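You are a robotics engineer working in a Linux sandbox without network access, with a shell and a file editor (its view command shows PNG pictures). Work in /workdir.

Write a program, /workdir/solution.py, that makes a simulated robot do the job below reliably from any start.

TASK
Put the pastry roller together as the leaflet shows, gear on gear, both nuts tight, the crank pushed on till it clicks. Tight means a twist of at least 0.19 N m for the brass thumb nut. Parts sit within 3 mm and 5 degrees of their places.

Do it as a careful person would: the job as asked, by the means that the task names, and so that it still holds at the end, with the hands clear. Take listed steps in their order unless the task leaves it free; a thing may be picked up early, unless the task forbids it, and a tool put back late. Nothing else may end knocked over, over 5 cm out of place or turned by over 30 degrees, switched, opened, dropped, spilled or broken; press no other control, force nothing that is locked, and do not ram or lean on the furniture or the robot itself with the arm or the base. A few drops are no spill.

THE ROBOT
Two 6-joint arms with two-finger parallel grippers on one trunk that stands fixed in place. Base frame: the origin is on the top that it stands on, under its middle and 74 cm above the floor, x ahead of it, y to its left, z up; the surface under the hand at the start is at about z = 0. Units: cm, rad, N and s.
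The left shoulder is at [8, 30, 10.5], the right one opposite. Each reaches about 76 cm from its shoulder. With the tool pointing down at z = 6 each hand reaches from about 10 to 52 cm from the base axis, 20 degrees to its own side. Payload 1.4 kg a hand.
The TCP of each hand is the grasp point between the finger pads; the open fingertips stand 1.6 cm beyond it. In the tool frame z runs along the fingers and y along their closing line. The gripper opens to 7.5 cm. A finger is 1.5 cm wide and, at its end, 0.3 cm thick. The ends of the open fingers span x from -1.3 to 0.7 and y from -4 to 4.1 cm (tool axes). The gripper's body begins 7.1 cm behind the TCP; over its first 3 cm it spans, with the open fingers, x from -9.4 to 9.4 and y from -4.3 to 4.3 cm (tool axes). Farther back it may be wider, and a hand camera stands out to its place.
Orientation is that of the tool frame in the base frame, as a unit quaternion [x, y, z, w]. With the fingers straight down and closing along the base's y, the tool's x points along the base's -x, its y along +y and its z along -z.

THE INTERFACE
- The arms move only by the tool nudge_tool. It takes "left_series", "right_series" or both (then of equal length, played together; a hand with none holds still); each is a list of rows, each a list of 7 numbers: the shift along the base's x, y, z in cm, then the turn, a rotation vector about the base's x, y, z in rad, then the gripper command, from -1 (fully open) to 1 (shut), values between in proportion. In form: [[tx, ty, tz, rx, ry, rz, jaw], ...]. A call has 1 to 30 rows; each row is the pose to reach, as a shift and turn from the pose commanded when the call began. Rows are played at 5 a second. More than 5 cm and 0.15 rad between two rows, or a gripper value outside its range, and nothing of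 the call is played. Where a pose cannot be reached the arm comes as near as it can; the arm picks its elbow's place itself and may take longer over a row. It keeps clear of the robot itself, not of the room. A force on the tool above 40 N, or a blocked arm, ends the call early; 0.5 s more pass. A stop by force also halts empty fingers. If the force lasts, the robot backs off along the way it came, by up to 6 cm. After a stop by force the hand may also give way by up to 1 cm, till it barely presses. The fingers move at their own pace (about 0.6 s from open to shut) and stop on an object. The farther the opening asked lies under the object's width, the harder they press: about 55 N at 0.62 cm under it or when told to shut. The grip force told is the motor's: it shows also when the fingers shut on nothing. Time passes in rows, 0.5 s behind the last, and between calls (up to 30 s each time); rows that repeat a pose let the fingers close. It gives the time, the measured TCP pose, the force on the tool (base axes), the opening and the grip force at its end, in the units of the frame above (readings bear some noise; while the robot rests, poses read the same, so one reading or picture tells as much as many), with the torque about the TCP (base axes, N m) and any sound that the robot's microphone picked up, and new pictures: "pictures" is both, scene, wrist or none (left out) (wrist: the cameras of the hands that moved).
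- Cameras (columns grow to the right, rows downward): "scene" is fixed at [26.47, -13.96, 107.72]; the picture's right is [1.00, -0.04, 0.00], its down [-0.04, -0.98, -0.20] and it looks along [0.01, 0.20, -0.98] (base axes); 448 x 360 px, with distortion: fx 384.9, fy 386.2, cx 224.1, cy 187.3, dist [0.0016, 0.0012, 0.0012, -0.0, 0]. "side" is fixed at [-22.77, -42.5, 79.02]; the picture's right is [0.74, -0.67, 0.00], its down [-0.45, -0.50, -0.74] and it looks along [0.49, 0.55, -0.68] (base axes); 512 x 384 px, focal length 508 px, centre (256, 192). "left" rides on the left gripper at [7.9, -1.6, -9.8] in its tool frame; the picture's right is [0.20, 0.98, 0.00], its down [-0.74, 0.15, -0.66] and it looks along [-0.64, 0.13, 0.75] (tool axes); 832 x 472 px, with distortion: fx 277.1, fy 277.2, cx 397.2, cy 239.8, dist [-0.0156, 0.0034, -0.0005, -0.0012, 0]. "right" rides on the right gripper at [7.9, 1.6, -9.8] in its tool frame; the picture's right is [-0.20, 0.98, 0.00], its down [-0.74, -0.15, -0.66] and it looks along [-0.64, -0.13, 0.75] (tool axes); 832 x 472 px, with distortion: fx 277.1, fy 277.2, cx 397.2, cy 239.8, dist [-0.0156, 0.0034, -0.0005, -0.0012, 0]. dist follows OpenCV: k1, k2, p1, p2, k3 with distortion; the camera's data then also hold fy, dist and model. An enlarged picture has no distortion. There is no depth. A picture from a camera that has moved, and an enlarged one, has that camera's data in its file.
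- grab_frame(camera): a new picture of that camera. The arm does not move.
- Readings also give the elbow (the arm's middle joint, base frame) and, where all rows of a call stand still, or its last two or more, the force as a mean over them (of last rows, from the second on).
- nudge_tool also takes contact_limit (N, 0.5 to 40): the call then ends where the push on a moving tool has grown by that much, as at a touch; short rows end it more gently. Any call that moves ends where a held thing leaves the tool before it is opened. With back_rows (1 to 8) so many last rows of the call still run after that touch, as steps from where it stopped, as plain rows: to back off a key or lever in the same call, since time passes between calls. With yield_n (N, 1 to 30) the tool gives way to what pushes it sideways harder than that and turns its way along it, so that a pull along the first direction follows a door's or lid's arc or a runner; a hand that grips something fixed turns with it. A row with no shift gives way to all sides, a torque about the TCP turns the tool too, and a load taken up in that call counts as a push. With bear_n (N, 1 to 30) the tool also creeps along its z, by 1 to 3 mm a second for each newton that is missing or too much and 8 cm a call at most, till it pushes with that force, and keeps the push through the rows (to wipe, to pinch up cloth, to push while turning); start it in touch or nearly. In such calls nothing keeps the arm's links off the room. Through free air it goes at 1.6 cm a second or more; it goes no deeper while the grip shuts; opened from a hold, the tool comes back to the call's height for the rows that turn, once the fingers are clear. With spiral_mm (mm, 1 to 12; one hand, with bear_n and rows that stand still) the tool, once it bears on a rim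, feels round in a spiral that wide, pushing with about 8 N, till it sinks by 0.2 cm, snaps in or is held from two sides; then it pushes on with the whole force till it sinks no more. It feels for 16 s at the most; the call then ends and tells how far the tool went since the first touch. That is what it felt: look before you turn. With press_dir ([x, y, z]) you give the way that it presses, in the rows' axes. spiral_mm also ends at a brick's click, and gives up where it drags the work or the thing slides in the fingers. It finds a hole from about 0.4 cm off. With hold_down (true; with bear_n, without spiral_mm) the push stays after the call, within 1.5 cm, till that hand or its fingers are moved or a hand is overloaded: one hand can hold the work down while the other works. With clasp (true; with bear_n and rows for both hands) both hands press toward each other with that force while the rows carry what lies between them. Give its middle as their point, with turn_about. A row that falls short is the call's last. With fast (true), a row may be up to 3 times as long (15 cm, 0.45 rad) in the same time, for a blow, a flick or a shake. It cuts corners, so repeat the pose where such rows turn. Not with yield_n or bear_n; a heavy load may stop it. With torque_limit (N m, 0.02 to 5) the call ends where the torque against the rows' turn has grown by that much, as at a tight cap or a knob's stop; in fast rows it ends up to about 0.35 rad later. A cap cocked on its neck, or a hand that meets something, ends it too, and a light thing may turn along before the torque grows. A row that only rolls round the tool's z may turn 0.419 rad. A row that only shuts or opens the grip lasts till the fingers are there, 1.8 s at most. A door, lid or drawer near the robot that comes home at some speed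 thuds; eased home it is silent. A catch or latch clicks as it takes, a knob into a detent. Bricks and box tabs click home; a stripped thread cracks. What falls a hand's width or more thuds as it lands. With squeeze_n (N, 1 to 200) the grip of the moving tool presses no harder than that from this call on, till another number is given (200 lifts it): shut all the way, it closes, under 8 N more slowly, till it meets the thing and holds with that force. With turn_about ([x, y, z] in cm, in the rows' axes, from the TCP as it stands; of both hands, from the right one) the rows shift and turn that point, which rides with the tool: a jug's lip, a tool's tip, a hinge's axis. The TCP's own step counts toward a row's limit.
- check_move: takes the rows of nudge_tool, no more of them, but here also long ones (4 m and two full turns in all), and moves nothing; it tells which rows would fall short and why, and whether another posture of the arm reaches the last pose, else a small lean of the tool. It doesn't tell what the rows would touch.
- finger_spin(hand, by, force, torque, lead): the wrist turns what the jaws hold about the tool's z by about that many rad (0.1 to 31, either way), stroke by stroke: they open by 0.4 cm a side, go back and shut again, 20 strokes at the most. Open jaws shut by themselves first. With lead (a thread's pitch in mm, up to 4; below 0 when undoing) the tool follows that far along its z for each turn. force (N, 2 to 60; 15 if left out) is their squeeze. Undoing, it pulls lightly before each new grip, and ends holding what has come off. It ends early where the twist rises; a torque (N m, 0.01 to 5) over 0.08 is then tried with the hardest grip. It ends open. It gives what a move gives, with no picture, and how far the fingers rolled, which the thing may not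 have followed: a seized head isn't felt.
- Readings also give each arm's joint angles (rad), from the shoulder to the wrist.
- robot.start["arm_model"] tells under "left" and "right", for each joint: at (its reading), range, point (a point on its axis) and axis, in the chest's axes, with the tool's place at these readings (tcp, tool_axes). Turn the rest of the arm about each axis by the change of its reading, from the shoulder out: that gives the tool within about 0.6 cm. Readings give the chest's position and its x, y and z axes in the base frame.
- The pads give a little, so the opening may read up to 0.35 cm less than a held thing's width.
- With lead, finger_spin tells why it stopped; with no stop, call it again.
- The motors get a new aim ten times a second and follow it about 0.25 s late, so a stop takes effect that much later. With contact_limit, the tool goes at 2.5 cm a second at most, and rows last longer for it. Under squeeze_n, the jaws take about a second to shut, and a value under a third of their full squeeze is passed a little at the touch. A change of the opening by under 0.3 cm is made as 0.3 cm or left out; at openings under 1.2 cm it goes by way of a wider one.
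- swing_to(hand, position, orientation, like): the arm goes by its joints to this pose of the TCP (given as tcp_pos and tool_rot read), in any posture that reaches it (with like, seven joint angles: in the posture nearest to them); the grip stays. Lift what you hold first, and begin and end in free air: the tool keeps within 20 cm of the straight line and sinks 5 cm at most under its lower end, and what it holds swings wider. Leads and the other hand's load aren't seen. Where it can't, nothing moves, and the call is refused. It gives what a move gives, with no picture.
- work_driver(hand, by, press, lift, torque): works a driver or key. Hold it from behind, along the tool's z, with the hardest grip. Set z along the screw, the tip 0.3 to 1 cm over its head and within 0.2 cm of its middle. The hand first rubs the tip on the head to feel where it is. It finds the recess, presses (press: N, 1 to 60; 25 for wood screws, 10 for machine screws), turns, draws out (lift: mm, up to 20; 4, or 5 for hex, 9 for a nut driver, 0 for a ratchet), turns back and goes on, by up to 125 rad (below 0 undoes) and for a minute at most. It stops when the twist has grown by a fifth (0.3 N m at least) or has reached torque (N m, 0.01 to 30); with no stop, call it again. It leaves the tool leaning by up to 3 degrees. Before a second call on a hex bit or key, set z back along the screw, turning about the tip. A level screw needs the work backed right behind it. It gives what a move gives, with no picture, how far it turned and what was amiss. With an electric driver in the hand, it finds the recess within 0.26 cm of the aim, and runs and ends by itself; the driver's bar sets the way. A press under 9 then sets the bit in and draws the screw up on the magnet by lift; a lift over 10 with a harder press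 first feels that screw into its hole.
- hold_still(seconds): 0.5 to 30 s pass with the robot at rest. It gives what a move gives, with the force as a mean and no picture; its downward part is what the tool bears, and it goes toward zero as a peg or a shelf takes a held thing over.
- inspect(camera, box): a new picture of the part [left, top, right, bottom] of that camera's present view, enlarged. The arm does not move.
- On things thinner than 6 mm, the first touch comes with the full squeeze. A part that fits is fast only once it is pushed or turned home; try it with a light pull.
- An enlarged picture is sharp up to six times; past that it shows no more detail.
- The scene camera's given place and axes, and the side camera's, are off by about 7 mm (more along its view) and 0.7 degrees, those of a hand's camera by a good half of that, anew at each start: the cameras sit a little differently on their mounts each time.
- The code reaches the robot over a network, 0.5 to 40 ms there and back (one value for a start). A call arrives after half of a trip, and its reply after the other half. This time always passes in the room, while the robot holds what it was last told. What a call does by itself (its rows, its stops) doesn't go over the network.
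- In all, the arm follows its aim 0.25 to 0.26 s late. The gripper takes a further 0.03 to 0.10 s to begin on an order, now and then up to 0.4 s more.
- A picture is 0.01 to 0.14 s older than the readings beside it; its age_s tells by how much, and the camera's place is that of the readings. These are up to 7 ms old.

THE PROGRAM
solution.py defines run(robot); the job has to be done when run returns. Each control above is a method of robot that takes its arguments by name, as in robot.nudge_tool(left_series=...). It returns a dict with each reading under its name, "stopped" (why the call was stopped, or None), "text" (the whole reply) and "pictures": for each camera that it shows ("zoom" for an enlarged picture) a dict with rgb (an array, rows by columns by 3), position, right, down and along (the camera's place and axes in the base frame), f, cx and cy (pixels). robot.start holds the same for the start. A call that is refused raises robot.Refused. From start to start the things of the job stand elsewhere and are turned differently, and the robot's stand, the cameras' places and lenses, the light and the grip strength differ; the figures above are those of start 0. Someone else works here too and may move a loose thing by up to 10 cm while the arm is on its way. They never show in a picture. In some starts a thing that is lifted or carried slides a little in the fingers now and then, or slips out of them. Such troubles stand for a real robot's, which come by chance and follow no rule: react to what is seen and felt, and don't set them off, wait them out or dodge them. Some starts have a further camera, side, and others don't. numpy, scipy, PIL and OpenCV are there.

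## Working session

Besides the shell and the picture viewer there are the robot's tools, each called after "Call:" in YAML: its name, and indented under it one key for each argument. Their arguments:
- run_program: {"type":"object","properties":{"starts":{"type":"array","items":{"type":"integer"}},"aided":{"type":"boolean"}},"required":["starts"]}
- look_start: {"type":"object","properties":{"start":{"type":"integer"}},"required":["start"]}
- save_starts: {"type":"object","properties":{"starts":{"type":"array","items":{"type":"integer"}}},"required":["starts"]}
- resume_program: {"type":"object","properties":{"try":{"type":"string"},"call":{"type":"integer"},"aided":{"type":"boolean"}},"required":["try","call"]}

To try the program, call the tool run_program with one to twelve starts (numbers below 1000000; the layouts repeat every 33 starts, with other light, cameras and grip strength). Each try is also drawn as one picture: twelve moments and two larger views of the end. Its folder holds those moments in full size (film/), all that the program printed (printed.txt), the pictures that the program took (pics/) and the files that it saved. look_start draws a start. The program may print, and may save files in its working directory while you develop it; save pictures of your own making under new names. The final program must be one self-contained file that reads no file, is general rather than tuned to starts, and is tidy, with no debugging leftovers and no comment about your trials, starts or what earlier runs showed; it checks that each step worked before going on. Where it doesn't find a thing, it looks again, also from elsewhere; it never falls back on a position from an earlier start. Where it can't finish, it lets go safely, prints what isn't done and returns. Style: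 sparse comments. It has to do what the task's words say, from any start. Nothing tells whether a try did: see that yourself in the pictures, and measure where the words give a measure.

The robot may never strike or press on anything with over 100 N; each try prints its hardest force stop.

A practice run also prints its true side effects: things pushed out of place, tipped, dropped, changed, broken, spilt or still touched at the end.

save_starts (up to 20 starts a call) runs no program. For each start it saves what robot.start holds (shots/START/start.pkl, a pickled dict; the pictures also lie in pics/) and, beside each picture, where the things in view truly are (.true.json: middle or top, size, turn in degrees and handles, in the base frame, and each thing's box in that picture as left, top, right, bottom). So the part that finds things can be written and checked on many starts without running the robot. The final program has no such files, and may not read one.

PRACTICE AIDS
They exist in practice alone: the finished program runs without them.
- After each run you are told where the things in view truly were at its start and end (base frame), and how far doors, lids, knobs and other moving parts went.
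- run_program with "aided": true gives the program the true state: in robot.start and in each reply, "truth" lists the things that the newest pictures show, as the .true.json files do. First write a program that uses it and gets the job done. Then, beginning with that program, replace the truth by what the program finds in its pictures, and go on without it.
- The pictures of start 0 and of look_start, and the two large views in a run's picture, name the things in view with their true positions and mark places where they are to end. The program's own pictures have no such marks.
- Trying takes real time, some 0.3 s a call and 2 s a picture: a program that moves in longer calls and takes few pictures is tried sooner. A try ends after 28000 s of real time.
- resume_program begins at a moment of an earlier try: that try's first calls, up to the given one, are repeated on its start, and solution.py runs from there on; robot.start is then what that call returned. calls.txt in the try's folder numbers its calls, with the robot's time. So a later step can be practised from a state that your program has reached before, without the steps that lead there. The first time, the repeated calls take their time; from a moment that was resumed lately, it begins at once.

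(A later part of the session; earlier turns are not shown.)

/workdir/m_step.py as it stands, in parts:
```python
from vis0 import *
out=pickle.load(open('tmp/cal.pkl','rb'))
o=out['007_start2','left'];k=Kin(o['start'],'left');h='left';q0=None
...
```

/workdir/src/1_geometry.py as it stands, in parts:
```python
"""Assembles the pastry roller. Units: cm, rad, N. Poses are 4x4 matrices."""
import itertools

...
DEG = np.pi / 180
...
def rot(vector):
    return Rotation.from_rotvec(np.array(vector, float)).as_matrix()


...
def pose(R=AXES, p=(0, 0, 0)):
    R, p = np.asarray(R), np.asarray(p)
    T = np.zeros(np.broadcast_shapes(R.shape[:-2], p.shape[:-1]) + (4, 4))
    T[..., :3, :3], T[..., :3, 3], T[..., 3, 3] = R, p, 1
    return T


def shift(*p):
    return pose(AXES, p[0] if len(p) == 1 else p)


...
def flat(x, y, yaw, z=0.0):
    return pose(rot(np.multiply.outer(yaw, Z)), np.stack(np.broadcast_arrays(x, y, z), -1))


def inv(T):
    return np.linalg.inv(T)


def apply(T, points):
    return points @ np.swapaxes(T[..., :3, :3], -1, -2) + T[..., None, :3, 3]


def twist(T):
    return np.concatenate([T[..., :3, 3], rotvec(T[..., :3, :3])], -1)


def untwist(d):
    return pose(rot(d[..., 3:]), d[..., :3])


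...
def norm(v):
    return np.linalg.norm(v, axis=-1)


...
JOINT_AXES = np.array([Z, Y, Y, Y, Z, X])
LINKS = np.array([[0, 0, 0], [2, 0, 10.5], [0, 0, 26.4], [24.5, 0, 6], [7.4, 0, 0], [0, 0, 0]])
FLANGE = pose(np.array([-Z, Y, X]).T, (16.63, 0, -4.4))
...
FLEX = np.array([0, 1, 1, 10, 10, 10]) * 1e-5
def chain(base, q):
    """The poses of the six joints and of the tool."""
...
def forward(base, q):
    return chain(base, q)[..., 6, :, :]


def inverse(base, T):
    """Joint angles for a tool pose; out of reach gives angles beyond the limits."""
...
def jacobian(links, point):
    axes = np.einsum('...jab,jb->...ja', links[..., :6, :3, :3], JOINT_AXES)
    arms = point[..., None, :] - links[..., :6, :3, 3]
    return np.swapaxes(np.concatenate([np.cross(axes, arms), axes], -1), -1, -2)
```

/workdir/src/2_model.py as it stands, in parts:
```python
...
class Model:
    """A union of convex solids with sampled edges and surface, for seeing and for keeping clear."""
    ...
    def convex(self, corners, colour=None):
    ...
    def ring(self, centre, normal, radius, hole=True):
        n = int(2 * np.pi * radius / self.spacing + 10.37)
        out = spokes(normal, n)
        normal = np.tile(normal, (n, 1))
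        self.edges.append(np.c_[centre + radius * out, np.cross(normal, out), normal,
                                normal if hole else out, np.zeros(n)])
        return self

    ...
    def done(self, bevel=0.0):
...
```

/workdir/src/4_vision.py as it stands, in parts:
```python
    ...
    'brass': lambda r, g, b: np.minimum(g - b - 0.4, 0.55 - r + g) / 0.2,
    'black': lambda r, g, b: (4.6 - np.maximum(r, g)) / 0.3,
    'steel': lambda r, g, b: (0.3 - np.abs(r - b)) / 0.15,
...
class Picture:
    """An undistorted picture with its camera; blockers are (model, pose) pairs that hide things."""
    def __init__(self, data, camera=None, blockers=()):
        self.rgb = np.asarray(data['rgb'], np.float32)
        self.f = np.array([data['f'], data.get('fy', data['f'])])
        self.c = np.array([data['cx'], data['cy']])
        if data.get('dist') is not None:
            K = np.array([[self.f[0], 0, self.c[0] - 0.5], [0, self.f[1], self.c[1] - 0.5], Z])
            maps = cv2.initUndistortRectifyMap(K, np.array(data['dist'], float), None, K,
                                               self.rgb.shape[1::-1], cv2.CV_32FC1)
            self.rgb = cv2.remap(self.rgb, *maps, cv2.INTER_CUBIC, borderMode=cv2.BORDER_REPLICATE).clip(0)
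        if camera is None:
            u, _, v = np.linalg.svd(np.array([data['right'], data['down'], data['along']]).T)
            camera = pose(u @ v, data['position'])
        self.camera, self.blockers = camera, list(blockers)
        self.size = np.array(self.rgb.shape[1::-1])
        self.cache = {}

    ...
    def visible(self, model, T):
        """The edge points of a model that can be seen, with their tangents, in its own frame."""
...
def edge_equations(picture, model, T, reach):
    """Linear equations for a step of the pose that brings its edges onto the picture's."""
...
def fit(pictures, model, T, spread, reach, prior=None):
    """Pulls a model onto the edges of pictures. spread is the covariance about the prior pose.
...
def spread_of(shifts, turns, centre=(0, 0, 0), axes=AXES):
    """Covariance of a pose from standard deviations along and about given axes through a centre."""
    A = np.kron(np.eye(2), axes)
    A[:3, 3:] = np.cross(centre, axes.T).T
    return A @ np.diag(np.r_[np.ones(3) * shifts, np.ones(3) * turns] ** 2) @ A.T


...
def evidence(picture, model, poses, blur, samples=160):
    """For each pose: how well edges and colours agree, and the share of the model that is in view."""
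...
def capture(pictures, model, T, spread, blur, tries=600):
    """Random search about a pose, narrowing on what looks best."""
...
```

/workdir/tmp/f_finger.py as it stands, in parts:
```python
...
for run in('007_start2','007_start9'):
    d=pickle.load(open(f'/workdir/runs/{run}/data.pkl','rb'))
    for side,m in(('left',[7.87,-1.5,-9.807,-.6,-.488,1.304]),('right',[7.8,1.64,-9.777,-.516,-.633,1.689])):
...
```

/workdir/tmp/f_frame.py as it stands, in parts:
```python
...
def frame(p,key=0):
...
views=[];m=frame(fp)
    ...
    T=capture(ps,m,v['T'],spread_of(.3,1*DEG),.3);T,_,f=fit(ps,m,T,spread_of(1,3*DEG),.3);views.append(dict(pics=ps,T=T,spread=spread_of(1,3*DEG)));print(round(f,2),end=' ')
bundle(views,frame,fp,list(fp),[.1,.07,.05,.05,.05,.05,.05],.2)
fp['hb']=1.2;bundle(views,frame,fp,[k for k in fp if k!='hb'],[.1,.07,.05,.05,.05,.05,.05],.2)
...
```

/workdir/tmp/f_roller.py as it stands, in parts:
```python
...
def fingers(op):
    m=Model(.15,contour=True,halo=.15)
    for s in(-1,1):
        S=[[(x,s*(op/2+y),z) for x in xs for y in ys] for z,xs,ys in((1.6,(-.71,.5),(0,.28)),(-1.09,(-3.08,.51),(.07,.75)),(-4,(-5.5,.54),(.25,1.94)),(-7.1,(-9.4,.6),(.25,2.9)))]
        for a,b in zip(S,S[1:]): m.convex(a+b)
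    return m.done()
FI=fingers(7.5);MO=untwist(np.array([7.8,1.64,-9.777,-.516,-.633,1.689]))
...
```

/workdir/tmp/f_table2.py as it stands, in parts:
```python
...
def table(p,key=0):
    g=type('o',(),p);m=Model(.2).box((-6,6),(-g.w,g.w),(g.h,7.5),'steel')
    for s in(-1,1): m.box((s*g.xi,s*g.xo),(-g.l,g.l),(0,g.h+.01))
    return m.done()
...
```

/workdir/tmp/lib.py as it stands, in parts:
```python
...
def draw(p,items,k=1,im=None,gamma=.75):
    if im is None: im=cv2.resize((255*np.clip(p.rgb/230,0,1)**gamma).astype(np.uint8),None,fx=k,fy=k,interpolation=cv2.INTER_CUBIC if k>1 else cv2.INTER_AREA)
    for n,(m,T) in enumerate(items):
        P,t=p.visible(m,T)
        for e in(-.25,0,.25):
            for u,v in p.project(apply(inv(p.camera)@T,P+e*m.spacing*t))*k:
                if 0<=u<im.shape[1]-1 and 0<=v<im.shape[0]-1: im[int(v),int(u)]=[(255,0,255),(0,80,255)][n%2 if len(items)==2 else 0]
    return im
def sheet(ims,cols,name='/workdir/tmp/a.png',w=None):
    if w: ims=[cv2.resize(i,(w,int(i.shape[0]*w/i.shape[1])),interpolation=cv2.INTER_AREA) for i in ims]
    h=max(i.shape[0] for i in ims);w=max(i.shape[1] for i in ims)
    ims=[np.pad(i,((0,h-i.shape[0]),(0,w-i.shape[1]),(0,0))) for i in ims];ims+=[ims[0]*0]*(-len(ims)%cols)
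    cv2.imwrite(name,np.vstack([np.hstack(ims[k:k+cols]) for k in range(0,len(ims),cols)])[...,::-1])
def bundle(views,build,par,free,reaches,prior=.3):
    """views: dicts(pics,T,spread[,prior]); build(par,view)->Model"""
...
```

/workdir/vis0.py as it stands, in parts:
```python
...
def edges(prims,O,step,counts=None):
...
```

View /workdir/tmp/a.png

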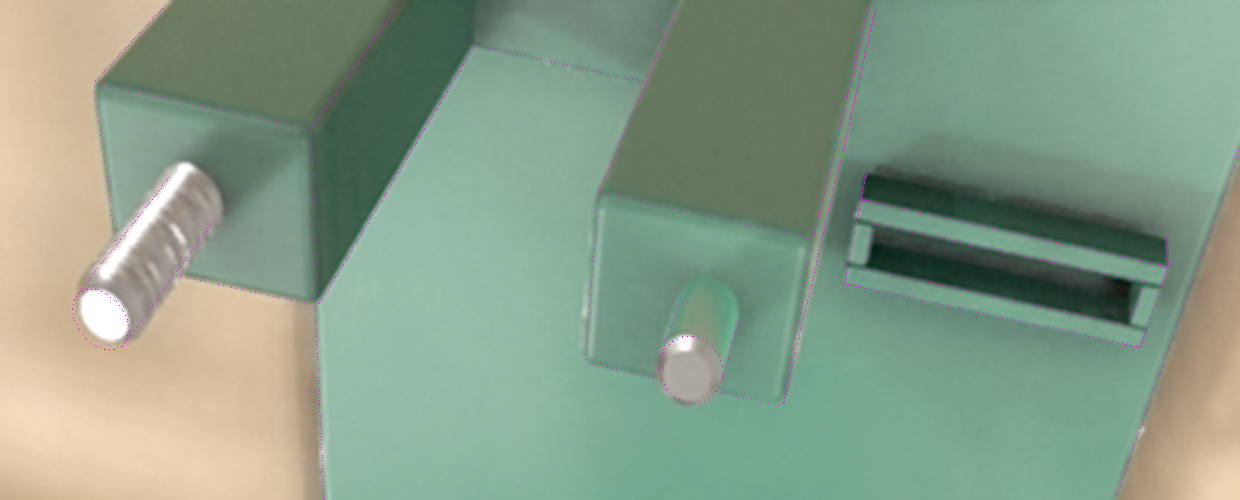

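```bash
cd /workdir && cat > tmp/f_frame2.py <<'EOF'
src=open('/workdir/tmp/f_frame.py').read().split("bundle(views")[0];exec(src)
out=pickle.load(open('tmp/cal.pkl','rb'));FO=fingers(7.5);more=[]
for (run,h),o in out.items():
    dd=pickle.load(open(f'/workdir/runs/{run}/data.pkl' if not run.startswith('runs') else run+'/data.pkl','rb'))
    ps=[p for p in dd['pics'] if p['tag']=='cal' and p['cam']==h]
    for C,T,s in o['obs'][::2]:
        p=[p for p in ps if norm(np.array(p['position'])-C[:3,3])<.01][0];P=Picture(p,np.eye(4))
        P.blockers=[(FO,inv(untwist(np.array([7.87,-1.5,-9.807,-.6,-.488,1.304] if h=='left' else [7.8,1.64,-9.777,-.516,-.633,1.689]))))]
        T2,_,f=fit([P],m,T,spread_of(1,3*DEG),.4)
        if f>.45: more.append(dict(pics=[P],T=T2,spread=spread_of(1,3*DEG)))
print(len(more))
free=[k for k in fp if k not in('hb',)]
bundle(more,frame,fp,free,[.1,.05,.05,.05],.2)
bundle(views+more,frame,fp,free,[.15,.1,.1,.07,.05,.05,.05,.05],.2)
m=frame(fp)
for v in views[:3]:
    p=v['pics'][1];J,r,c=edge_equations(p,m,v['T'],.1);P,t=p.visible(m,v['T']);mm=r/norm(J[:,:3])*10*np.sign(np.sum(J[:,:3]*(P-np.c_[np.sign(P[:,0])*np.where(P[:,2]>1.3,8.55,0),0*P[:,0]+np.where(P[:,2]>6,2+2.37*np.sign(P[:,1]-2),2),0*P[:,0]+.6]),1))
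    key=np.c_[np.where(np.abs(t)>.99,99,P.round(1))];o=[]
    for k in np.unique(key,axis=0):
        s=(key==k).all(1)&(c>0)
        if s.sum()>7 and np.abs(k).max()==99: o.append('%s:%.2f'%(','.join('-' if a==99 else '%g'%a for a in k),np.median(mm[s])))
    print(inv(v['T'])[:3,3],' '.join(o))
EOF
python3 tmp/f_frame2.py
```

```text
0.51 0.51 0.55 0.52 0.49 0.52 41
med 0.78 found 0.65 xc=8.515±0.008 xh=0.793±0.005 yc=1.996±0.007 yo=3.396±0.004 yi=1.315±0.007 zs=5.892±0.017 zt=12.888±0.012 yp=2.504±0.006 zp=14.172±0.016 rp=0.283±0.006 rs=0.275±0.005 sx=5.006±0.005 si=0.259±0.007 so=0.630±0.006 sy=-4.012±0.008 li=2.007±0.016 lo=2.363±0.008 sz=2.212±0.012 bv=0.032±0.005
med 0.82 found 0.64 xc=8.503±0.006 xh=0.801±0.004 yc=1.998±0.005 yo=3.400±0.003 yi=1.306±0.005 zs=5.904±0.013 zt=12.891±0.009 yp=2.497±0.004 zp=14.179±0.013 rp=0.289±0.004 rs=0.268±0.004 sx=5.000±0.004 si=0.256±0.006 so=0.632±0.005 sy=-4.002±0.006 li=2.001±0.012 lo=2.366±0.006 sz=2.232±0.009 bv=0.040±0.004
[15.114 -8.627 29.45 ] -10.5,-,1.2:-0.11 -9.3,-1.4,-:-0.02 -9.3,3.3,-:-0.12 -9.3,-,5.9:0.24 -9.3,-,12.9:0.15 -7.7,-1.4,-:0.31 -7.7,0.7,-:-0.07 -7.7,3.3,-:0.68 -7.7,5.4,-:0.03 -7.7,-,5.9:-0.44 -7.7,-,12.9:-0.11 -5.6,-6.3,-:-0.50 -5.6,-,2.2:0.01 -5.3,-,2.2:-0.12 -4.7,-,2.2:-0.01 -4.4,-6.3,-:-0.11 -4.4,-1.7,-:0.14 -4.4,-,2.2:-0.02 7.7,-1.4,-:-0.06 7.7,3.3,-:-0.03 7.7,-,12.9:0.01 8.3,4.4,-:0.04 8.7,4.6,-:-0.08 9.3,5.4,-:-0.07 9.3,-,12.9:-0.04 -,-7,0:0.36 -,-7,1.2:-0.03 -,-6.3,2.2:-0.42 -,-1.7,2.2:-0.24 -,-1.4,12.9:0.01 -,0.7,12.9:-0.03 -,3.3,12.9:-0.02 -,5.4,12.9:0.10 -,7,1.2:0.05
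[16.204 -1.788 29.869] -10.5,-,1.2:-0.09 -9.3,-1.4,-:-0.10 -9.3,3.3,-:0.10 -9.3,-,5.9:0.13 -9.3,-,12.9:0.11 -8.6,4.2,-:-0.67 -8.4,4.8,-:-0.39 -7.7,-1.4,-:0.14 -7.7,0.7,-:0.26 -7.7,3.3,-:0.36 -7.7,5.4,-:0.03 -7.7,-,5.9:-0.51 -7.7,-,12.9:-0.15 -5.6,-,2.2:-0.05 -5.3,-,2.2:-0.14 -4.7,-,2.2:-0.15 -4.4,-6.3,-:-0.15 -4.4,-1.7,-:0.08 -4.4,-,2.2:-0.06 4.4,-,2.2:-0.19 4.7,-,2.2:0.19 5.3,-,2.2:-0.16 5.6,-6.3,-:-0.17 5.6,-1.7,-:-0.00 5.6,-,2.2:0.08 7.7,-1.4,-:0.11 7.7,3.3,-:-0.20 7.7,-,5.9:0.27 7.7,-,12.9:0.04 8.3,4.3,-:0.03 8.7,4.7,-:-0.15 9.3,-1.4,-:0.07 9.3,0.7,-:0.10 9.3,3.3,-:0.18 9.3,5.4,-:-0.04 9.3,-,12.9:-0.10 -,-7,1.2:0.04 -,-6.3,2.2:0.03 -,-1.7,2.2:-0.13 -,-1.4,12.9:0.15 -,0.7,12.9:0.19 -,3.3,12.9:-0.22 -,5.4,12.9:0.15 -,7,1.2:-0.06
[  8.687 -19.268  30.549] -10.5,-,1.2:-0.23 -9.3,-1.4,-:-0.11 -9.3,3.3,-:-0.16 -9.3,-,12.9:0.05 -8.7,4.3,-:0.48 -8.3,4.6,-:-0.21 -7.7,-1.4,-:0.39 -7.7,0.7,-:-0.18 -7.7,3.3,-:0.62 -7.7,5.4,-:-0.11 -7.7,-,5.9:0.29 -7.7,-,12.9:0.67 -5.6,-6.3,-:-0.14 -5.6,-,2.2:0.24 -5.3,-,2.2:-0.04 -4.7,-,2.2:0.24 -4.4,-6.3,-:0.14 -4.4,-1.7,-:-0.18 -4.4,-,2.2:0.05 4.4,-6.3,-:-0.14 4.4,-,2.2:-0.09 4.7,-,2.2:0.17 5.3,-,2.2:-0.11 5.6,-6.3,-:0.10 5.6,-1.7,-:0.07 5.6,-,2.2:0.08 7.7,-1.4,-:0.05 9.3,-1.4,-:-0.01 10.5,-,1.2:0.07 -,-7,0:-0.23 -,-7,1.2:0.01 -,-6.3,2.2:0.26 -,-1.7,2.2:0.19 -,-1.4,12.9:0.53 -,0.7,12.9:0.06 -,3.3,12.9:0.59 -,7,1.2:-0.11
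```

```bash
cd /workdir && cat > tmp/f_parts.py <<'EOF'
__name__='x'
exec(open('/workdir/tmp/f_roller.py').read())
d=pickle.load(open('/workdir/runs/005_start0/data.pkl','rb'));ML=untwist(np.array([7.87,-1.5,-9.807,-.6,-.488,1.304]))
def block(colour):
  def b(p,key=0):
    g=type('o',(),p);m=Model(.12,colour)
    for xs,w in(((-1.35,-g.xi),1.7),((-g.xi-.01,g.xi+.01),g.yc),((g.xi,1.35),1.7)):
        if 'zn' in p: m.box(xs,(-w,w),(0,g.zn)).box(xs,(-w,-g.yn),(g.zn-.01,g.h)).box(xs,(g.yn,w),(g.zn-.01,g.h))
        else: m.box(xs,(-w,w),(0,g.h))
    return m.done(g.bv)
  return b
def cap(p,key=0):
    g=type('o',(),p);return Model(.12,'green').box((-g.w,g.w),(-3.5,3.5),(0,g.h)).ring(np.array([0,g.y,g.h]),Z,g.r).ring(np.array([0,-g.y,g.h]),Z,g.r).done(g.bv)
def nut(p,key=0):
    g=type('o',(),p);return Model(.1,'brass').rod((0,0,0),(0,0,g.h),g.R).ring(Z*g.h,Z,g.r).done()
ims=[]
for P,model,par,tags in (([30.8,43.4,.4],block('brass'),dict(xi=.87,yc=1.25,yn=.57,zn=.62,h=1.8,bv=.02),['b0','b1','b2']),([30.8,37,.4],block('black'),dict(xi=.87,yc=1.25,yn=.57,zn=2.7,h=3.83,bv=.02),['s0','s1','s2']),([30.8,30.6,.4],block('red'),dict(xi=.87,yc=1.25,h=1.45,bv=.02),['p0','p1','p2']),([41.5,37.8,.4],cap,dict(w=.9,h=1.1,y=2.5,r=.37,bv=.03),['c2','c3']),([38,31,.4],nut,dict(h=1.6,R=1.28,r=.3),['n1','n3'])):
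    views=[];m=model(par)
    for t in tags:
        p=Picture([p for p in d['pics'] if p['tag']==t][0]);C=p.camera
        p.camera=pose(rot(np.radians([0.5,-3.2,-1.3]))@C[:3,:3],C[:3,3]+[-1.1,0,.3]);p.blockers=[(FI,p.camera@inv(ML))]
        W=flat(P[0],P[1],-np.pi/2,.4);S=spread_of([.6,.6,.3],1.5*DEG);T=capture([p],m,W,S,.3,2000);T,_,f=fit([p],m,T,spread_of(1,2*DEG),.15)
        print(t,twist(inv(W)@T),round(f,2),evidence(p,m,T[None],.05).T);views.append(dict(pics=[p],T=T,spread=spread_of(1,2*DEG)))
    bundle(views,model,par,list(par),[.1,.1,.07,.05,.05,.03,.03,.02],.1)
    ims+=[draw(v['pics'][0],[(model(par),v['T'])],gamma=.6)[60:420,246:586] for v in views[:2]]
sheet(ims[:8],4)
EOF
python3 tmp/f_parts.py
```

```text
b0 [ 0.528  0.619 -0.198  0.04  -0.035  0.02 ] 0.67 [[0.69  0.547 1.   ]]
b1 [ 0.909 -0.267 -0.992  0.106 -0.007  0.02 ] 0.75 [[0.74  0.52  0.628]]
b2 [-0.178  0.569 -0.309  0.063 -0.033  0.023] 0.65 [[0.766 0.665 1.   ]]
med 0.49 found 0.77 xi=0.852±0.023 yc=1.261±0.004 yn=0.552±0.020 zn=0.707±0.029 h=1.786±0.022 bv=0.034±0.014
s0 [ 0.535  0.71   0.113  0.049 -0.033  0.023] 0.59 [[0.58  0.784 1.   ]]
s1 [ 0.922 -0.342 -0.65   0.035 -0.026  0.017] 0.67 [[0.645 0.863 1.   ]]
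s2 [-0.203  0.698 -0.095  0.063 -0.036  0.021] 0.65 [[0.699 0.987 1.   ]]
med 0.58 found 0.77 xi=0.873±0.021 yc=1.266±0.005 yn=0.574±0.019 zn=2.708±0.034 h=3.813±0.035 bv=0.004±0.013
p0 [ 0.661  0.914  0.135  0.042 -0.122  0.009] 0.44 [[0.575 0.806 1.   ]]
p1 [ 0.882 -0.248 -0.417  0.039 -0.026  0.016] 0.74 [[0.763 0.718 1.   ]]
p2 [-0.295  0.769  0.23   0.013  0.022  0.034] 0.73 [[0.617 0.341 0.49 ]]
med 0.45 found 0.78 xi=0.854±0.028 yc=1.275±0.005 h=1.447±0.029 bv=0.021±0.017
c2 [-0.346  0.443  0.837  0.037 -0.035  0.03 ] 0.69 [[0.787 0.92  1.   ]]
c3 [ 0.454  0.279  0.286  0.015 -0.036  0.023] 0.65 [[0.751 0.904 1.   ]]
med 0.3 found 0.89 w=0.890±0.008 h=1.091±0.027 y=2.518±0.009 r=0.368±0.003 bv=-0.002±0.009
n1 [ 0.824 -0.239 -0.285  0.015 -0.018 -0.006] 0.43 [[0.747 0.367 0.844]]
n3 [ 0.484  0.776 -0.346  0.082 -0.056 -0.022] 0.53 [[0.792 0.64  1.   ]]
med 0.6 found 0.76 h=1.592±0.046 R=1.267±0.034 r=0.334±0.009
```

View /workdir/tmp/a.png

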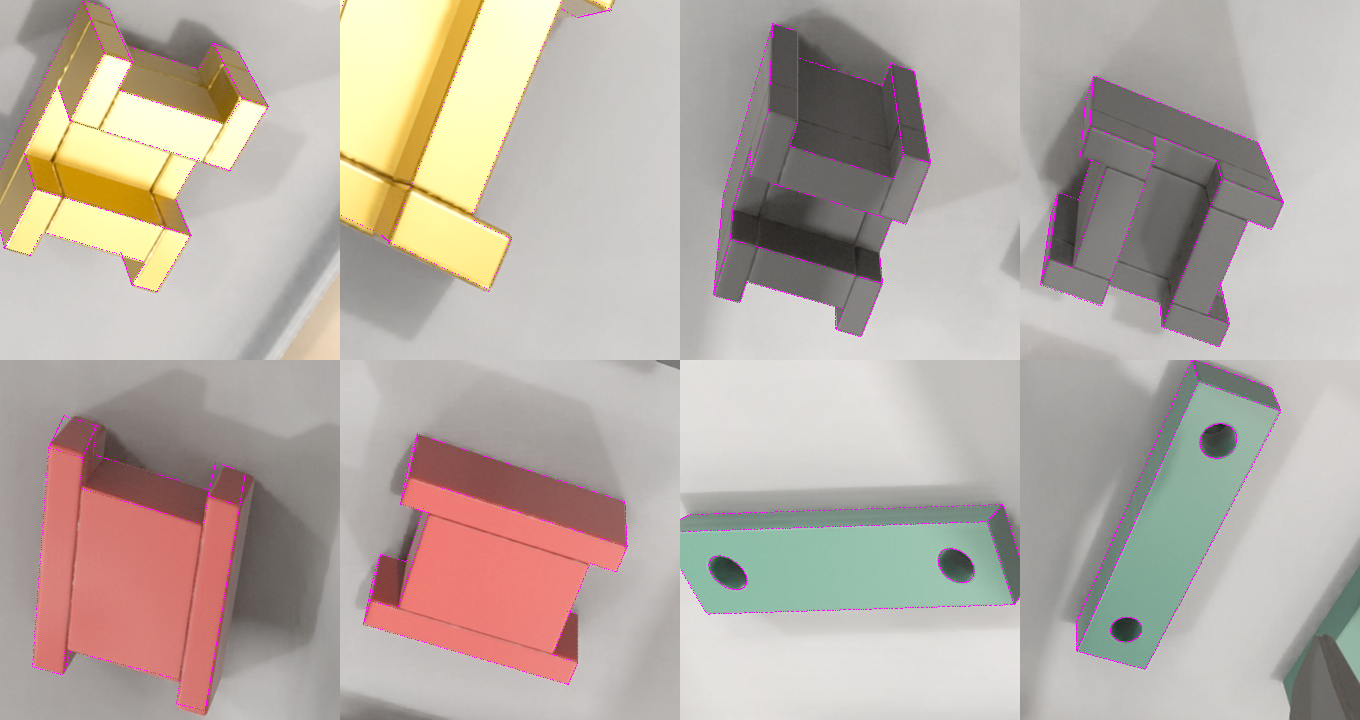

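```bash
cd /workdir && cat > src/3_shapes.py <<'EOF'


# The frame's own axes: x toward the crank, y away from the feed table.
CHEEK, SLOT, POST_TOP, STUD_TOP, STUD = 8.5, 2.0, 12.9, 15.6, 4.5
TRAY_FLOOR = 0.4


def frame_model():
    m = Model(0.3, 'green').box((-10.5, 10.5), (-7, 7), (0, 1.2))
    for side in (-1, 1):
        x = side * CHEEK
        m.box((x - 0.8, x + 0.8), (-1.4, 5.4), (1, 5.9))
        m.rod((x, -0.5, 12.5), (x, -0.5, 14.2), 0.29, 'steel').rod((x, STUD, 12.5), (x, STUD, 15.55), 0.27, 'steel')
        for k in (-1, 1):
            m.box((x - 0.8, x + 0.8), (SLOT + 1.3 * k, SLOT + 3.4 * k), (5.8, POST_TOP))
            m.box((5 * side + 0.26 * k, 5 * side + 0.63 * k), (-6.37, -1.63), (1, 2.23))
            m.box((5 * side - 0.63, 5 * side + 0.63), (2 * k - 4, 2.37 * k - 4), (1, 2.23))
    return m.done(0.04)


def block_model(colour, height, notch):
    m = Model(0.12, colour)
    for xs, y in (((-1.35, -0.86), 1.7), ((-0.87, 0.87), 1.26), ((0.86, 1.35), 1.7)):
        m.box(xs, (-y, y), (0, height - notch))
        for k in (-1, 1) if notch else ():
            m.box(xs, (0.56 * k, y * k), (height - notch - 0.01, height))
    return m.done(0.02)


def roller_model(end):
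    m = Model(0.25, 'steel').rod((-6.85, 0, 0), (6.85, 0, 0), 1.8).rod((-7.05, 0, 0), (7.05, 0, 0), 1.6)
    return m.rod((-11.02, 0, 0), (end, 0, 0), 0.49).rod((-11, 0, 0), (-10.2, 0, 0), 1.85, 'black').done()


def crank_model():
    m = Model(0.12, 'green').rod((0, 0, 0), (2.4, 0, 0), 1.1).box((1.7, 2.2), (0, 5), (-0.59, 0.59))
    m.rod((2.8, 4.4, 0), (6.6, 4.4, 0), 1.1, 'wood').rod((2.8, 4.4, 0), (7, 4.4, 0), 0.7, 'wood')
    return m.ring(0 * X, -X, 0.55).done()


def tray_model(length, width):
    m = Model(0.8).box((-length, length), (-width, width), (0, TRAY_FLOOR))
    for k in (-1, 1):
        m.box((k * length, k * (length - 0.6)), (-width, width), (0.1, 1.2))
        m.box((-length, length), (k * width, k * (width - 0.6)), (0.1, 1.2))
    return m.done()


@functools.cache
def fingers_model(opening):
    """Both fingers in the tool's frame."""
    m = Model(0.3, 'black', halo=0.12, contour=True)
    cuts = ((1.6, (-0.73, 0.5), (0, 0.27)), (-1.09, (-3.05, 0.5), (0.065, 0.76)),
            (-4, (-4.9, 0.52), (0.135, 1.95)), (-7.1, (-9.4, 0.6), (0.2, 3.1)))
    for side in (-1, 1):
        faces = [[(x, side * (opening / 2 + y), z) for x in xs for y in ys] for z, xs, ys in cuts]
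        for near, far in zip(faces, faces[1:]):
            m.convex(near + far)
    m.done()
    m.edges = m.edges[m.edges[:, 2] > -3.8]
    return m


def palm_model(camera):
    m = Model(0.8, halo=0.4).box((-9.4, 1), (-4.3, 4.3), (-8.8, -7.1)).box((-9.2, -6), (-2, 2), (-11.2, -8))
    m.rod((-4.4, 0, -8), (-4.4, 0, -20), 3.3).rod((-3, 0, -12), camera[:3, 3] - 1.2 * camera[:3, 2], 0.6)
    return m.convex(apply(camera, np.array(list(itertools.product((-1.4, 1.4), (-1.4, 1.4), (-2.7, -0.05)))))).done()


FRAME = frame_model()
BEARING = block_model('brass', 1.8, 1.12)
SPACER = block_model('black', 3.8, 1.1)
PRESSURE = block_model('red', 1.44, 0)
CAP = Model(0.12, 'green').box((-0.9, 0.9), (-3.5, 3.5), (0, 1.1))
CAP.ring(2.5 * Y + 1.1 * Z, Z, 0.37).ring(-2.5 * Y + 1.1 * Z, Z, 0.37).done(0.01)
NUT = Model(0.1, 'brass').rod((0, 0, 0), (0, 0, 1.6), 1.28).ring(1.6 * Z, Z, 0.33).done()
LONG_ROLLER, SHORT_ROLLER = roller_model(12.4), roller_model(10.0)
FEED_TABLE = Model(0.2).box((-6, 6), (-2.1, 2.1), (6.5, 7.5), 'steel')
FEED_TABLE.box((-5.2, -4.8), (-1.93, 1.93), (0, 6.6)).box((4.8, 5.2), (-1.93, 1.93), (0, 6.6)).done(0.01)
CRANK = crank_model()
ARM_LINKS = {0: Model(1.5).rod((0, 0, 0), (0, 0, 14), 5).done(),
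             1: Model(1.5).rod((0, 0, 0), (0, 0, 29), 4.2).done(),
             2: Model(1.5).rod((1, 0, 6), (26.5, 0, 6), 3.8).rod((0, 0, 0), (3, 0, 6), 3.8).done(),
             3: Model(1.2).rod((7.4, 0, -3.4), (7.4, 0, 6.5), 3.3).rod((0, 0, 0), (7.4, 0, 3), 3.6).done()}
EOF
sed -i 's/^import itertools/import functools\nimport itertools/' src/1_geometry.py
sed -i "s/    'black': lambda/    'wood': lambda r, g, b: (r - b - 0.65) \/ 0.2,\n    'black': lambda/" src/4_vision.py
cat > tmp/f_cal.py <<'EOF'
exec(open('/workdir/tmp/lib.py').read())
MOUNT={'left':untwist(np.array([7.87,-1.5,-9.807,-.6,-.488,1.304])),'right':untwist(np.array([7.8,1.64,-9.777,-.516,-.633,1.689]))}
if not os.path.exists('tmp/cal2.pkl'):
  out=pickle.load(open('tmp/cal.pkl','rb'));res={}
  for (run,h),o in out.items():
    dd=pickle.load(open(f'/workdir/runs/{run}/data.pkl' if not run.startswith('runs') else run+'/data.pkl','rb'))
    ps=[p for p in dd['pics'] if p['tag']=='cal' and p['cam']==h];obs=[];B=np.array([6,30 if h=='left' else -30,0.])
    p=[p for p in dd['pics'] if p['tag']=='jaw-1' and p['cam']==h]
    Ps=[Picture(x,MOUNT[h]) for x in p];S=spread_of(.4,.4*DEG,MOUNT[h][:3,3]);m=fingers_model(7.5)
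    T=capture(Ps[1:],m,np.eye(4),S,.3);T,told,f=fit(Ps,m,T,S,.15,np.eye(4));print(run,h,twist(T),f,np.sqrt(np.diag(np.linalg.inv(told+np.linalg.inv(S)))));fin=(inv(MOUNT[h])@T,told)
    for C,T,s in o['obs']:
        p=[p for p in ps if norm(np.array(p['position'])-C[:3,3])<.01][0];P=Picture(p,np.eye(4),[(m,fin[0])])
        T2,told,f=fit([P],FRAME,T,spread_of(1,3*DEG),.5)
        q=inverse(B,pose(Rotation.from_quat(s[h+'_tool_rot']).as_matrix(),s[h+'_tcp_pos']))
        if f>.45: obs.append((q,T2,told))
    print(len(obs),np.sqrt(np.diag(np.linalg.inv(told))));res[run,h]=(B,o['W'],fin,obs)
  pickle.dump(res,open('tmp/cal2.pkl','wb'))
res=pickle.load(open('tmp/cal2.pkl','rb'))
def grav(B,q):
    L=chain(B,q);t=0
    for j,p,m in((1,(0,0,26.4),12.),(2,(24.5,0,6),10.),(6,(-3.5,0,-11),10.)):
        P=apply(L[...,j,:,:],np.array([p]))[...,0,:];t=t-m*jacobian(L,P)[...,2,:]*(np.arange(6)<=j)
    return t
for (run,h),(B,W,fin,obs) in res.items():
    Q,Ts,I=map(np.array,zip(*obs));tau=grav(B,Q)
    for mode in(0,1,2,3):
        Wt=np.array([np.linalg.cholesky(np.linalg.inv(np.linalg.inv(i)+spread_of(.03,.1*DEG))).T for i in I])
        def err(x):
            M=MOUNT[h]@untwist(x[6:12]);fl=[0,FLEX,FLEX*x[15:21],FLEX*x[15:21]][mode]
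            return twist(inv(forward(B,Q+x[:6]+fl*tau+(np.tanh(tau/3)*x[21:27]*.01 if mode==3 else 0))@M@Ts)@W@flat(*x[12:15])),M
        def f(x):
            e,M=err(x);ef=twist(inv(M@fin[0]))
            return np.r_[np.einsum('nij,nj->ni',Wt,e).ravel(),np.linalg.cholesky(fin[1]+1e-6*np.eye(6)).T@ef*.3,x[:6]/.05,x[6:9]/.4,x[9:12]/.008,x[12:14]/2,x[14]/.05,(x[15:21]-1)/2,x[21:]]
        s=least_squares(f,np.r_[np.zeros(15),np.ones(6),np.zeros(6)],loss='soft_l1');x=s.x;e=err(x)[0]
        print(run,h,mode,'cost %.0f'%s.cost,'off',(x[:6]/DEG).round(1),'m',x[6:9].round(2),'W',x[12:15].round(2),'fl',x[16:21].round(1),x[22:27].round(1) if mode==3 else '','res',(np.median(np.abs(e),0)*1.48*[10,10,10,57,57,57]).round(2))
EOF
python3 tmp/f_cal.py
```

```text
007_start2 left [-0.065 -0.158 -0.14   0.004  0.    -0.001] 0.814281283655245 [0.005 0.006 0.01  0.001 0.002 0.002]
20 [0.022 0.024 0.04  0.002 0.002 0.002]
007_start2 right [ 0.03  -0.104 -0.044  0.002 -0.003 -0.006] 0.7918227271682189 [0.006 0.006 0.01  0.002 0.002 0.002]
22 [0.042 0.017 0.036 0.002 0.002 0.001]
007_start9 left [-0.32   0.181  0.069  0.001  0.005  0.004] 0.8073850407351006 [0.006 0.006 0.01  0.001 0.002 0.002]
21 [0.034 0.016 0.042 0.002 0.002 0.001]
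007_start9 right [ 0.212  0.569 -0.122  0.002 -0.001 -0.005] 0.810300463809367 [0.005 0.007 0.009 0.002 0.002 0.002]
22 [0.012 0.026 0.019 0.002 0.001 0.002]
007_start2 left 0 cost 196 off [ 0.4 -0.2  1.5  2.3 -0.1  0.8] m [ 0.17 -0.14  0.06] W [-0.66  0.82  0.01] fl [1. 1. 1. 1. 1.]  res [0.93 1.48 1.31 0.18 0.65 0.25]
007_start2 left 1 cost 186 off [ 0.3 -0.7  1.4  2.1 -0.2  0.7] m [ 0.17 -0.14  0.07] W [-0.69  0.96  0.01] fl [1. 1. 1. 1. 1.]  res [0.87 1.01 1.28 0.19 0.67 0.23]
007_start2 left 2 cost 167 off [ 0.3 -1.   3.9  1.9 -0.2  0.6] m [ 0.2  -0.12  0.05] W [-0.7   1.02  0.01] fl [ 2.4 -7.1  1.5  0.8 -0.2]  res [0.83 0.75 1.04 0.17 0.71 0.24]
007_start2 left 3 cost 163 off [ 0.3 -1.   4.5  1.8 -0.2  0.7] m [ 0.18 -0.11  0.05] W [-0.68  1.01  0.01] fl [ 1.4 -9.4  1.5  1.3  0.6] [ 0.3  0.2  0.1 -0.1 -0.1] res [0.8  0.85 0.88 0.13 0.7  0.25]
007_start2 right 0 cost 124 off [ 0.6 -0.1  1.1 -0.8 -3.1  0.1] m [ 0.05  0.02 -0.18] W [ 0.05 -0.37 -0.  ] fl [1. 1. 1. 1. 1.]  res [0.31 1.23 0.59 0.2  0.12 0.22]
007_start2 right 1 cost 112 off [ 0.6 -1.   1.1 -0.8 -3.1  0. ] m [ 0.05 -0.07 -0.04] W [-0.14 -0.39 -0.  ] fl [1. 1. 1. 1. 1.]  res [0.55 1.22 0.59 0.14 0.13 0.24]
007_start2 right 2 cost 101 off [ 0.5 -1.6  2.9 -0.9 -3.   0. ] m [ 0.05 -0.03 -0.06] W [-0.36 -0.44  0.  ] fl [ 1.4 -3.   1.1  1.1  3.8]  res [0.43 1.01 0.52 0.13 0.14 0.22]
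007_start2 right 3 cost 97 off [ 0.5 -1.5  2.8 -0.9 -3.   0. ] m [ 0.06 -0.05 -0.05] W [-0.32 -0.43  0.  ] fl [ 1.3 -3.3  1.2  0.   0.6] [-0.1  0.1 -0.1  0.2  0.2] res [0.31 0.79 0.51 0.11 0.12 0.2 ]
007_start9 left 0 cost 138 off [ 0.2 -0.2  1.2  0.8  1.4 -1.4] m [-0.09 -0.3  -0.37] W [0.28 0.16 0.  ] fl [1. 1. 1. 1. 1.]  res [0.88 0.85 0.93 0.41 0.1  0.17]
007_start9 left 1 cost 135 off [ 0.1 -0.7  1.1  0.7  1.4 -1.5] m [-0.09 -0.34 -0.35] W [0.44 0.17 0.  ] fl [1. 1. 1. 1. 1.]  res [0.67 0.99 0.8  0.5  0.1  0.17]
007_start9 left 2 cost 123 off [ 0.1 -1.   3.3  0.5  1.4 -1.5] m [-0.08 -0.27 -0.43] W [0.53 0.16 0.  ] fl [ 1.4 -5.2  1.   0.6  0.4]  res [0.81 1.08 0.55 0.45 0.15 0.15]
007_start9 left 3 cost 121 off [ 0.1 -0.9  3.2  0.5  1.4 -1.5] m [-0.09 -0.27 -0.42] W [0.52 0.16 0.  ] fl [ 1.4 -5.5  0.9 -0.3  0.4] [-0.1  0.2  0.   0.2  0. ] res [0.75 0.86 0.54 0.47 0.14 0.15]
007_start9 right 0 cost 102 off [ 0.8  0.1  0.5 -0.5 -2.7  1.2] m [-0.53  0.2   0.18] W [-0.26 -0.06 -0.01] fl [1. 1. 1. 1. 1.]  res [0.99 0.36 0.89 0.17 0.2  0.14]
007_start9 right 1 cost 90 off [ 0.7 -0.7  0.3 -0.6 -2.7  1.2] m [-0.53  0.13  0.28] W [-0.26  0.07 -0.01] fl [1. 1. 1. 1. 1.]  res [0.76 0.37 0.57 0.15 0.13 0.16]
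007_start9 right 2 cost 82 off [ 0.7 -0.8  1.7 -0.8 -2.7  1.2] m [-0.53  0.16  0.24] W [-0.27  0.13 -0.01] fl [ 1.  -2.5  1.   0.7  3.4]  res [0.63 0.31 0.7  0.13 0.11 0.1 ]
007_start9 right 3 cost 79 off [ 0.7 -0.9  1.7 -0.7 -2.7  1.2] m [-0.54  0.15  0.23] W [-0.27  0.15 -0.01] fl [ 1.1 -2.4  1.   1.6  0.9] [-0.1  0.1 -0.1 -0.1  0.2] res [0.82 0.31 0.7  0.13 0.11 0.11]
```

```bash
cd /workdir && cat > tmp/f_cal2.py <<'EOF'
exec(open('/workdir/tmp/f_cal.py').read().split("for (run,h),(B,W,fin,obs) in res.items():")[0])
def fk2(B,q,E):
    T=shift(B)
    for i in range(6): T=T@untwist(E[i])@pose(rot(q[...,i,None]*JOINT_AXES[i]),LINKS[i])
    return T@FLANGE
for (run,h),(B,W,fin,obs) in res.items():
    Q,Ts,I=map(np.array,zip(*obs));tau=grav(B,Q)
    Wt=np.array([np.linalg.cholesky(np.linalg.inv(np.linalg.inv(i)+spread_of(.02,.08*DEG))).T for i in I])
    for mode in('none','base','gain','len','axes','base+gain','all'):
        sd=np.zeros((6,6));g=0
        if 'base' in mode or mode=='all': sd[0]=[0,0,.3,.015,.015,0]
        if mode in('len','all'): sd[:,:3]=.2;sd[0,:2]=0
        if mode in('axes','all'): sd[1:,3:]=.01
        if 'gain' in mode or mode=='all': g=.02
        def err(x):
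            M=MOUNT[h]@untwist(x[6:12])
            return twist(inv(fk2(B,Q+x[:6]+FLEX*tau+g*x[15:21]*(Q-Q.mean(0)),x[21:].reshape(6,6)*sd)@M@Ts)@W@flat(*x[12:15])),M
        def f(x):
            e,M=err(x);ef=twist(inv(M@fin[0]))
            return np.r_[np.einsum('nij,nj->ni',Wt,e).ravel(),np.linalg.cholesky(fin[1]+1e-6*np.eye(6)).T@ef*.3,x[:6]/.05,x[6:9]/.4,x[9:12]/.008,x[12:14]/2,x[14]/.05,x[15:]]
        s=least_squares(f,np.zeros(57),loss='soft_l1',x_scale='jac');x=s.x;e=err(x)[0];E=x[21:].reshape(6,6)*sd
        print(run[-1],h[0],mode,'cost %.0f'%s.cost,'off',(x[:6]/DEG).round(1),'base',(E[0,2:5]*[1,57,57]).round(2),'gain%',(g*100*x[15:21]).round(1) if g else '','res',(np.median(np.abs(e),0)*1.48*[10,10,10,57,57,57]).round(2))
EOF
python3 tmp/f_cal2.py
```

```text
2 l none cost 242 off [ 0.3 -0.7  1.4  2.1 -0.3  0.7] base [0. 0. 0.] gain%  res [1.01 0.87 1.18 0.18 0.82 0.23]
2 l base cost 117 off [ 0.3  0.4  0.3  2.9 -0.4  0.3] base [-0.46  0.25 -1.23] gain%  res [0.81 0.37 0.39 0.12 0.16 0.2 ]
2 l gain cost 215 off [ 0.4 -0.6  1.6  1.9 -0.3  0.8] base [0. 0. 0.] gain% [ 0.1 -0.4 -0.8  0.9  0.4  0.1] res [0.92 0.7  0.67 0.16 0.71 0.25]
2 l len cost 169 off [ 0.3  0.2 -0.6  3.1  0.2  0.5] base [-0.15  0.   -0.  ] gain%  res [1.18 0.46 0.76 0.26 0.32 0.28]
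2 l axes cost 174 off [ 0.2 -0.4  1.2  2.  -0.2  0.5] base [0. 0. 0.] gain%  res [0.82 0.55 1.19 0.25 0.24 0.19]
2 l base+gain cost 107 off [ 0.3  0.5  0.3  3.  -0.4  0.3] base [-0.48  0.01 -1.45] gain% [-0.2  0.3 -0.1  0.2 -0.8 -0.1] res [0.87 0.22 0.41 0.07 0.12 0.18]
2 l all cost 81 off [ 0.2  0.4  0.2  2.5 -0.3  0.2] base [-0.22 -0.1  -1.48] gain% [ 0.6  0.5 -0.3 -0.4 -0.9 -0.1] res [0.49 0.21 0.34 0.07 0.1  0.17]
2 r none cost 150 off [ 0.6 -1.   1.  -0.7 -3.   0. ] base [0. 0. 0.] gain%  res [0.51 1.17 0.6  0.15 0.14 0.25]
2 r base cost 126 off [ 0.5 -0.6  0.1  0.2 -2.8 -0. ] base [-0.53  0.22 -0.51] gain%  res [0.37 0.95 0.33 0.17 0.1  0.24]
2 r gain cost 119 off [ 0.6 -0.9  1.3 -1.1 -3.   0.1] base [0. 0. 0.] gain% [-1.1 -0.7 -0.5  0.3 -0.3 -0.1] res [0.4  0.79 0.46 0.15 0.08 0.16]
2 r len cost 119 off [ 0.5 -1.   0.3 -0.  -3.1 -0. ] base [-0.13  0.   -0.  ] gain%  res [0.36 0.61 0.31 0.16 0.09 0.23]
2 r axes cost 142 off [ 0.4  0.   1.2 -1.  -2.8  0.1] base [0. 0. 0.] gain%  res [0.49 1.13 0.58 0.08 0.11 0.21]
2 r base+gain cost 106 off [ 0.4 -0.4  0.6 -0.5 -2.7  0.1] base [-0.26  0.19 -0.63] gain% [-1.3 -0.4 -0.2  0.2 -0.6 -0.1] res [0.33 0.86 0.25 0.08 0.07 0.14]
2 r all cost 89 off [ 0.6 -0.2  0.6 -0.6 -2.3 -0.1] base [-0.11  0.4  -0.77] gain% [-1.8 -0.4 -0.2  0.3 -1.  -0.1] res [0.29 0.63 0.28 0.1  0.11 0.09]
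9 l none cost 175 off [ 0.1 -0.7  1.1  0.8  1.3 -1.6] base [0. 0. 0.] gain%  res [0.65 1.17 0.66 0.57 0.1  0.17]
9 l base cost 103 off [ 0.1 -0.1  0.4  1.3  1.1 -1.8] base [-0.37  0.1  -0.9 ] gain%  res [0.37 0.73 0.78 0.14 0.07 0.18]
9 l gain cost 154 off [ 0.1 -0.8  1.8  0.1  1.3 -1.5] base [0. 0. 0.] gain% [-0.1 -0.3 -0.4  1.3  0.6  0. ] res [0.61 0.99 0.68 0.45 0.17 0.18]
9 l len cost 118 off [ 0.1 -0.2 -0.2  1.3  1.7 -1.6] base [-0.05 -0.    0.  ] gain%  res [0.51 0.83 0.63 0.31 0.13 0.15]
9 l axes cost 136 off [ 0.2 -0.8  1.   0.8  0.8 -1.5] base [ 0. -0. -0.] gain%  res [0.43 0.68 0.91 0.27 0.12 0.13]
9 l base+gain cost 95 off [ 0.1  0.2  0.6  1.1  1.2 -1.8] base [-0.29 -0.08 -1.07] gain% [-0.4 -0.2 -0.2  0.3 -0.5 -0. ] res [0.34 0.56 0.69 0.11 0.08 0.21]
9 l all cost 81 off [ 0.1  0.6  0.1  0.8  0.9 -1.7] base [-0.09 -0.26 -1.24] gain% [ 0.5 -0.3 -0.2 -0.1 -0.6  0. ] res [0.37 0.61 0.57 0.05 0.05 0.12]
9 r none cost 116 off [ 0.7 -0.7  0.3 -0.6 -2.7  1.2] base [0. 0. 0.] gain%  res [0.79 0.34 0.57 0.15 0.13 0.16]
9 r base cost 107 off [ 0.7 -0.5 -0.3 -0.  -2.6  1.1] base [-0.32  0.14 -0.21] gain%  res [0.7  0.46 0.57 0.11 0.13 0.16]
9 r gain cost 103 off [ 0.7 -0.6  0.4 -0.8 -2.6  1.2] base [0. 0. 0.] gain% [-0.5 -0.3 -0.1  0.4 -0.  -0.1] res [0.71 0.19 0.67 0.12 0.12 0.09]
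9 r len cost 101 off [ 0.7 -0.7 -0.1 -0.2 -2.7  1.1] base [-0.03  0.    0.  ] gain%  res [0.65 0.38 0.52 0.1  0.13 0.16]
9 r axes cost 111 off [ 0.7 -0.4  0.3 -0.8 -2.4  1.1] base [-0.  0.  0.] gain%  res [0.5  0.37 0.56 0.14 0.09 0.12]
9 r base+gain cost 98 off [ 0.7 -0.2  0.1 -0.5 -2.5  1.2] base [-0.12  0.19 -0.39] gain% [-0.6 -0.1  0.   0.4 -0.3 -0.1] res [0.65 0.34 0.45 0.1  0.1  0.11]
9 r all cost 85 off [ 0.7  0.  -0.1 -0.4 -2.2  1. ] base [-0.05  0.42 -0.63] gain% [-0.5 -0.3 -0.2  0.1 -0.9 -0.1] res [0.28 0.22 0.44 0.1  0.1  0.14]
```

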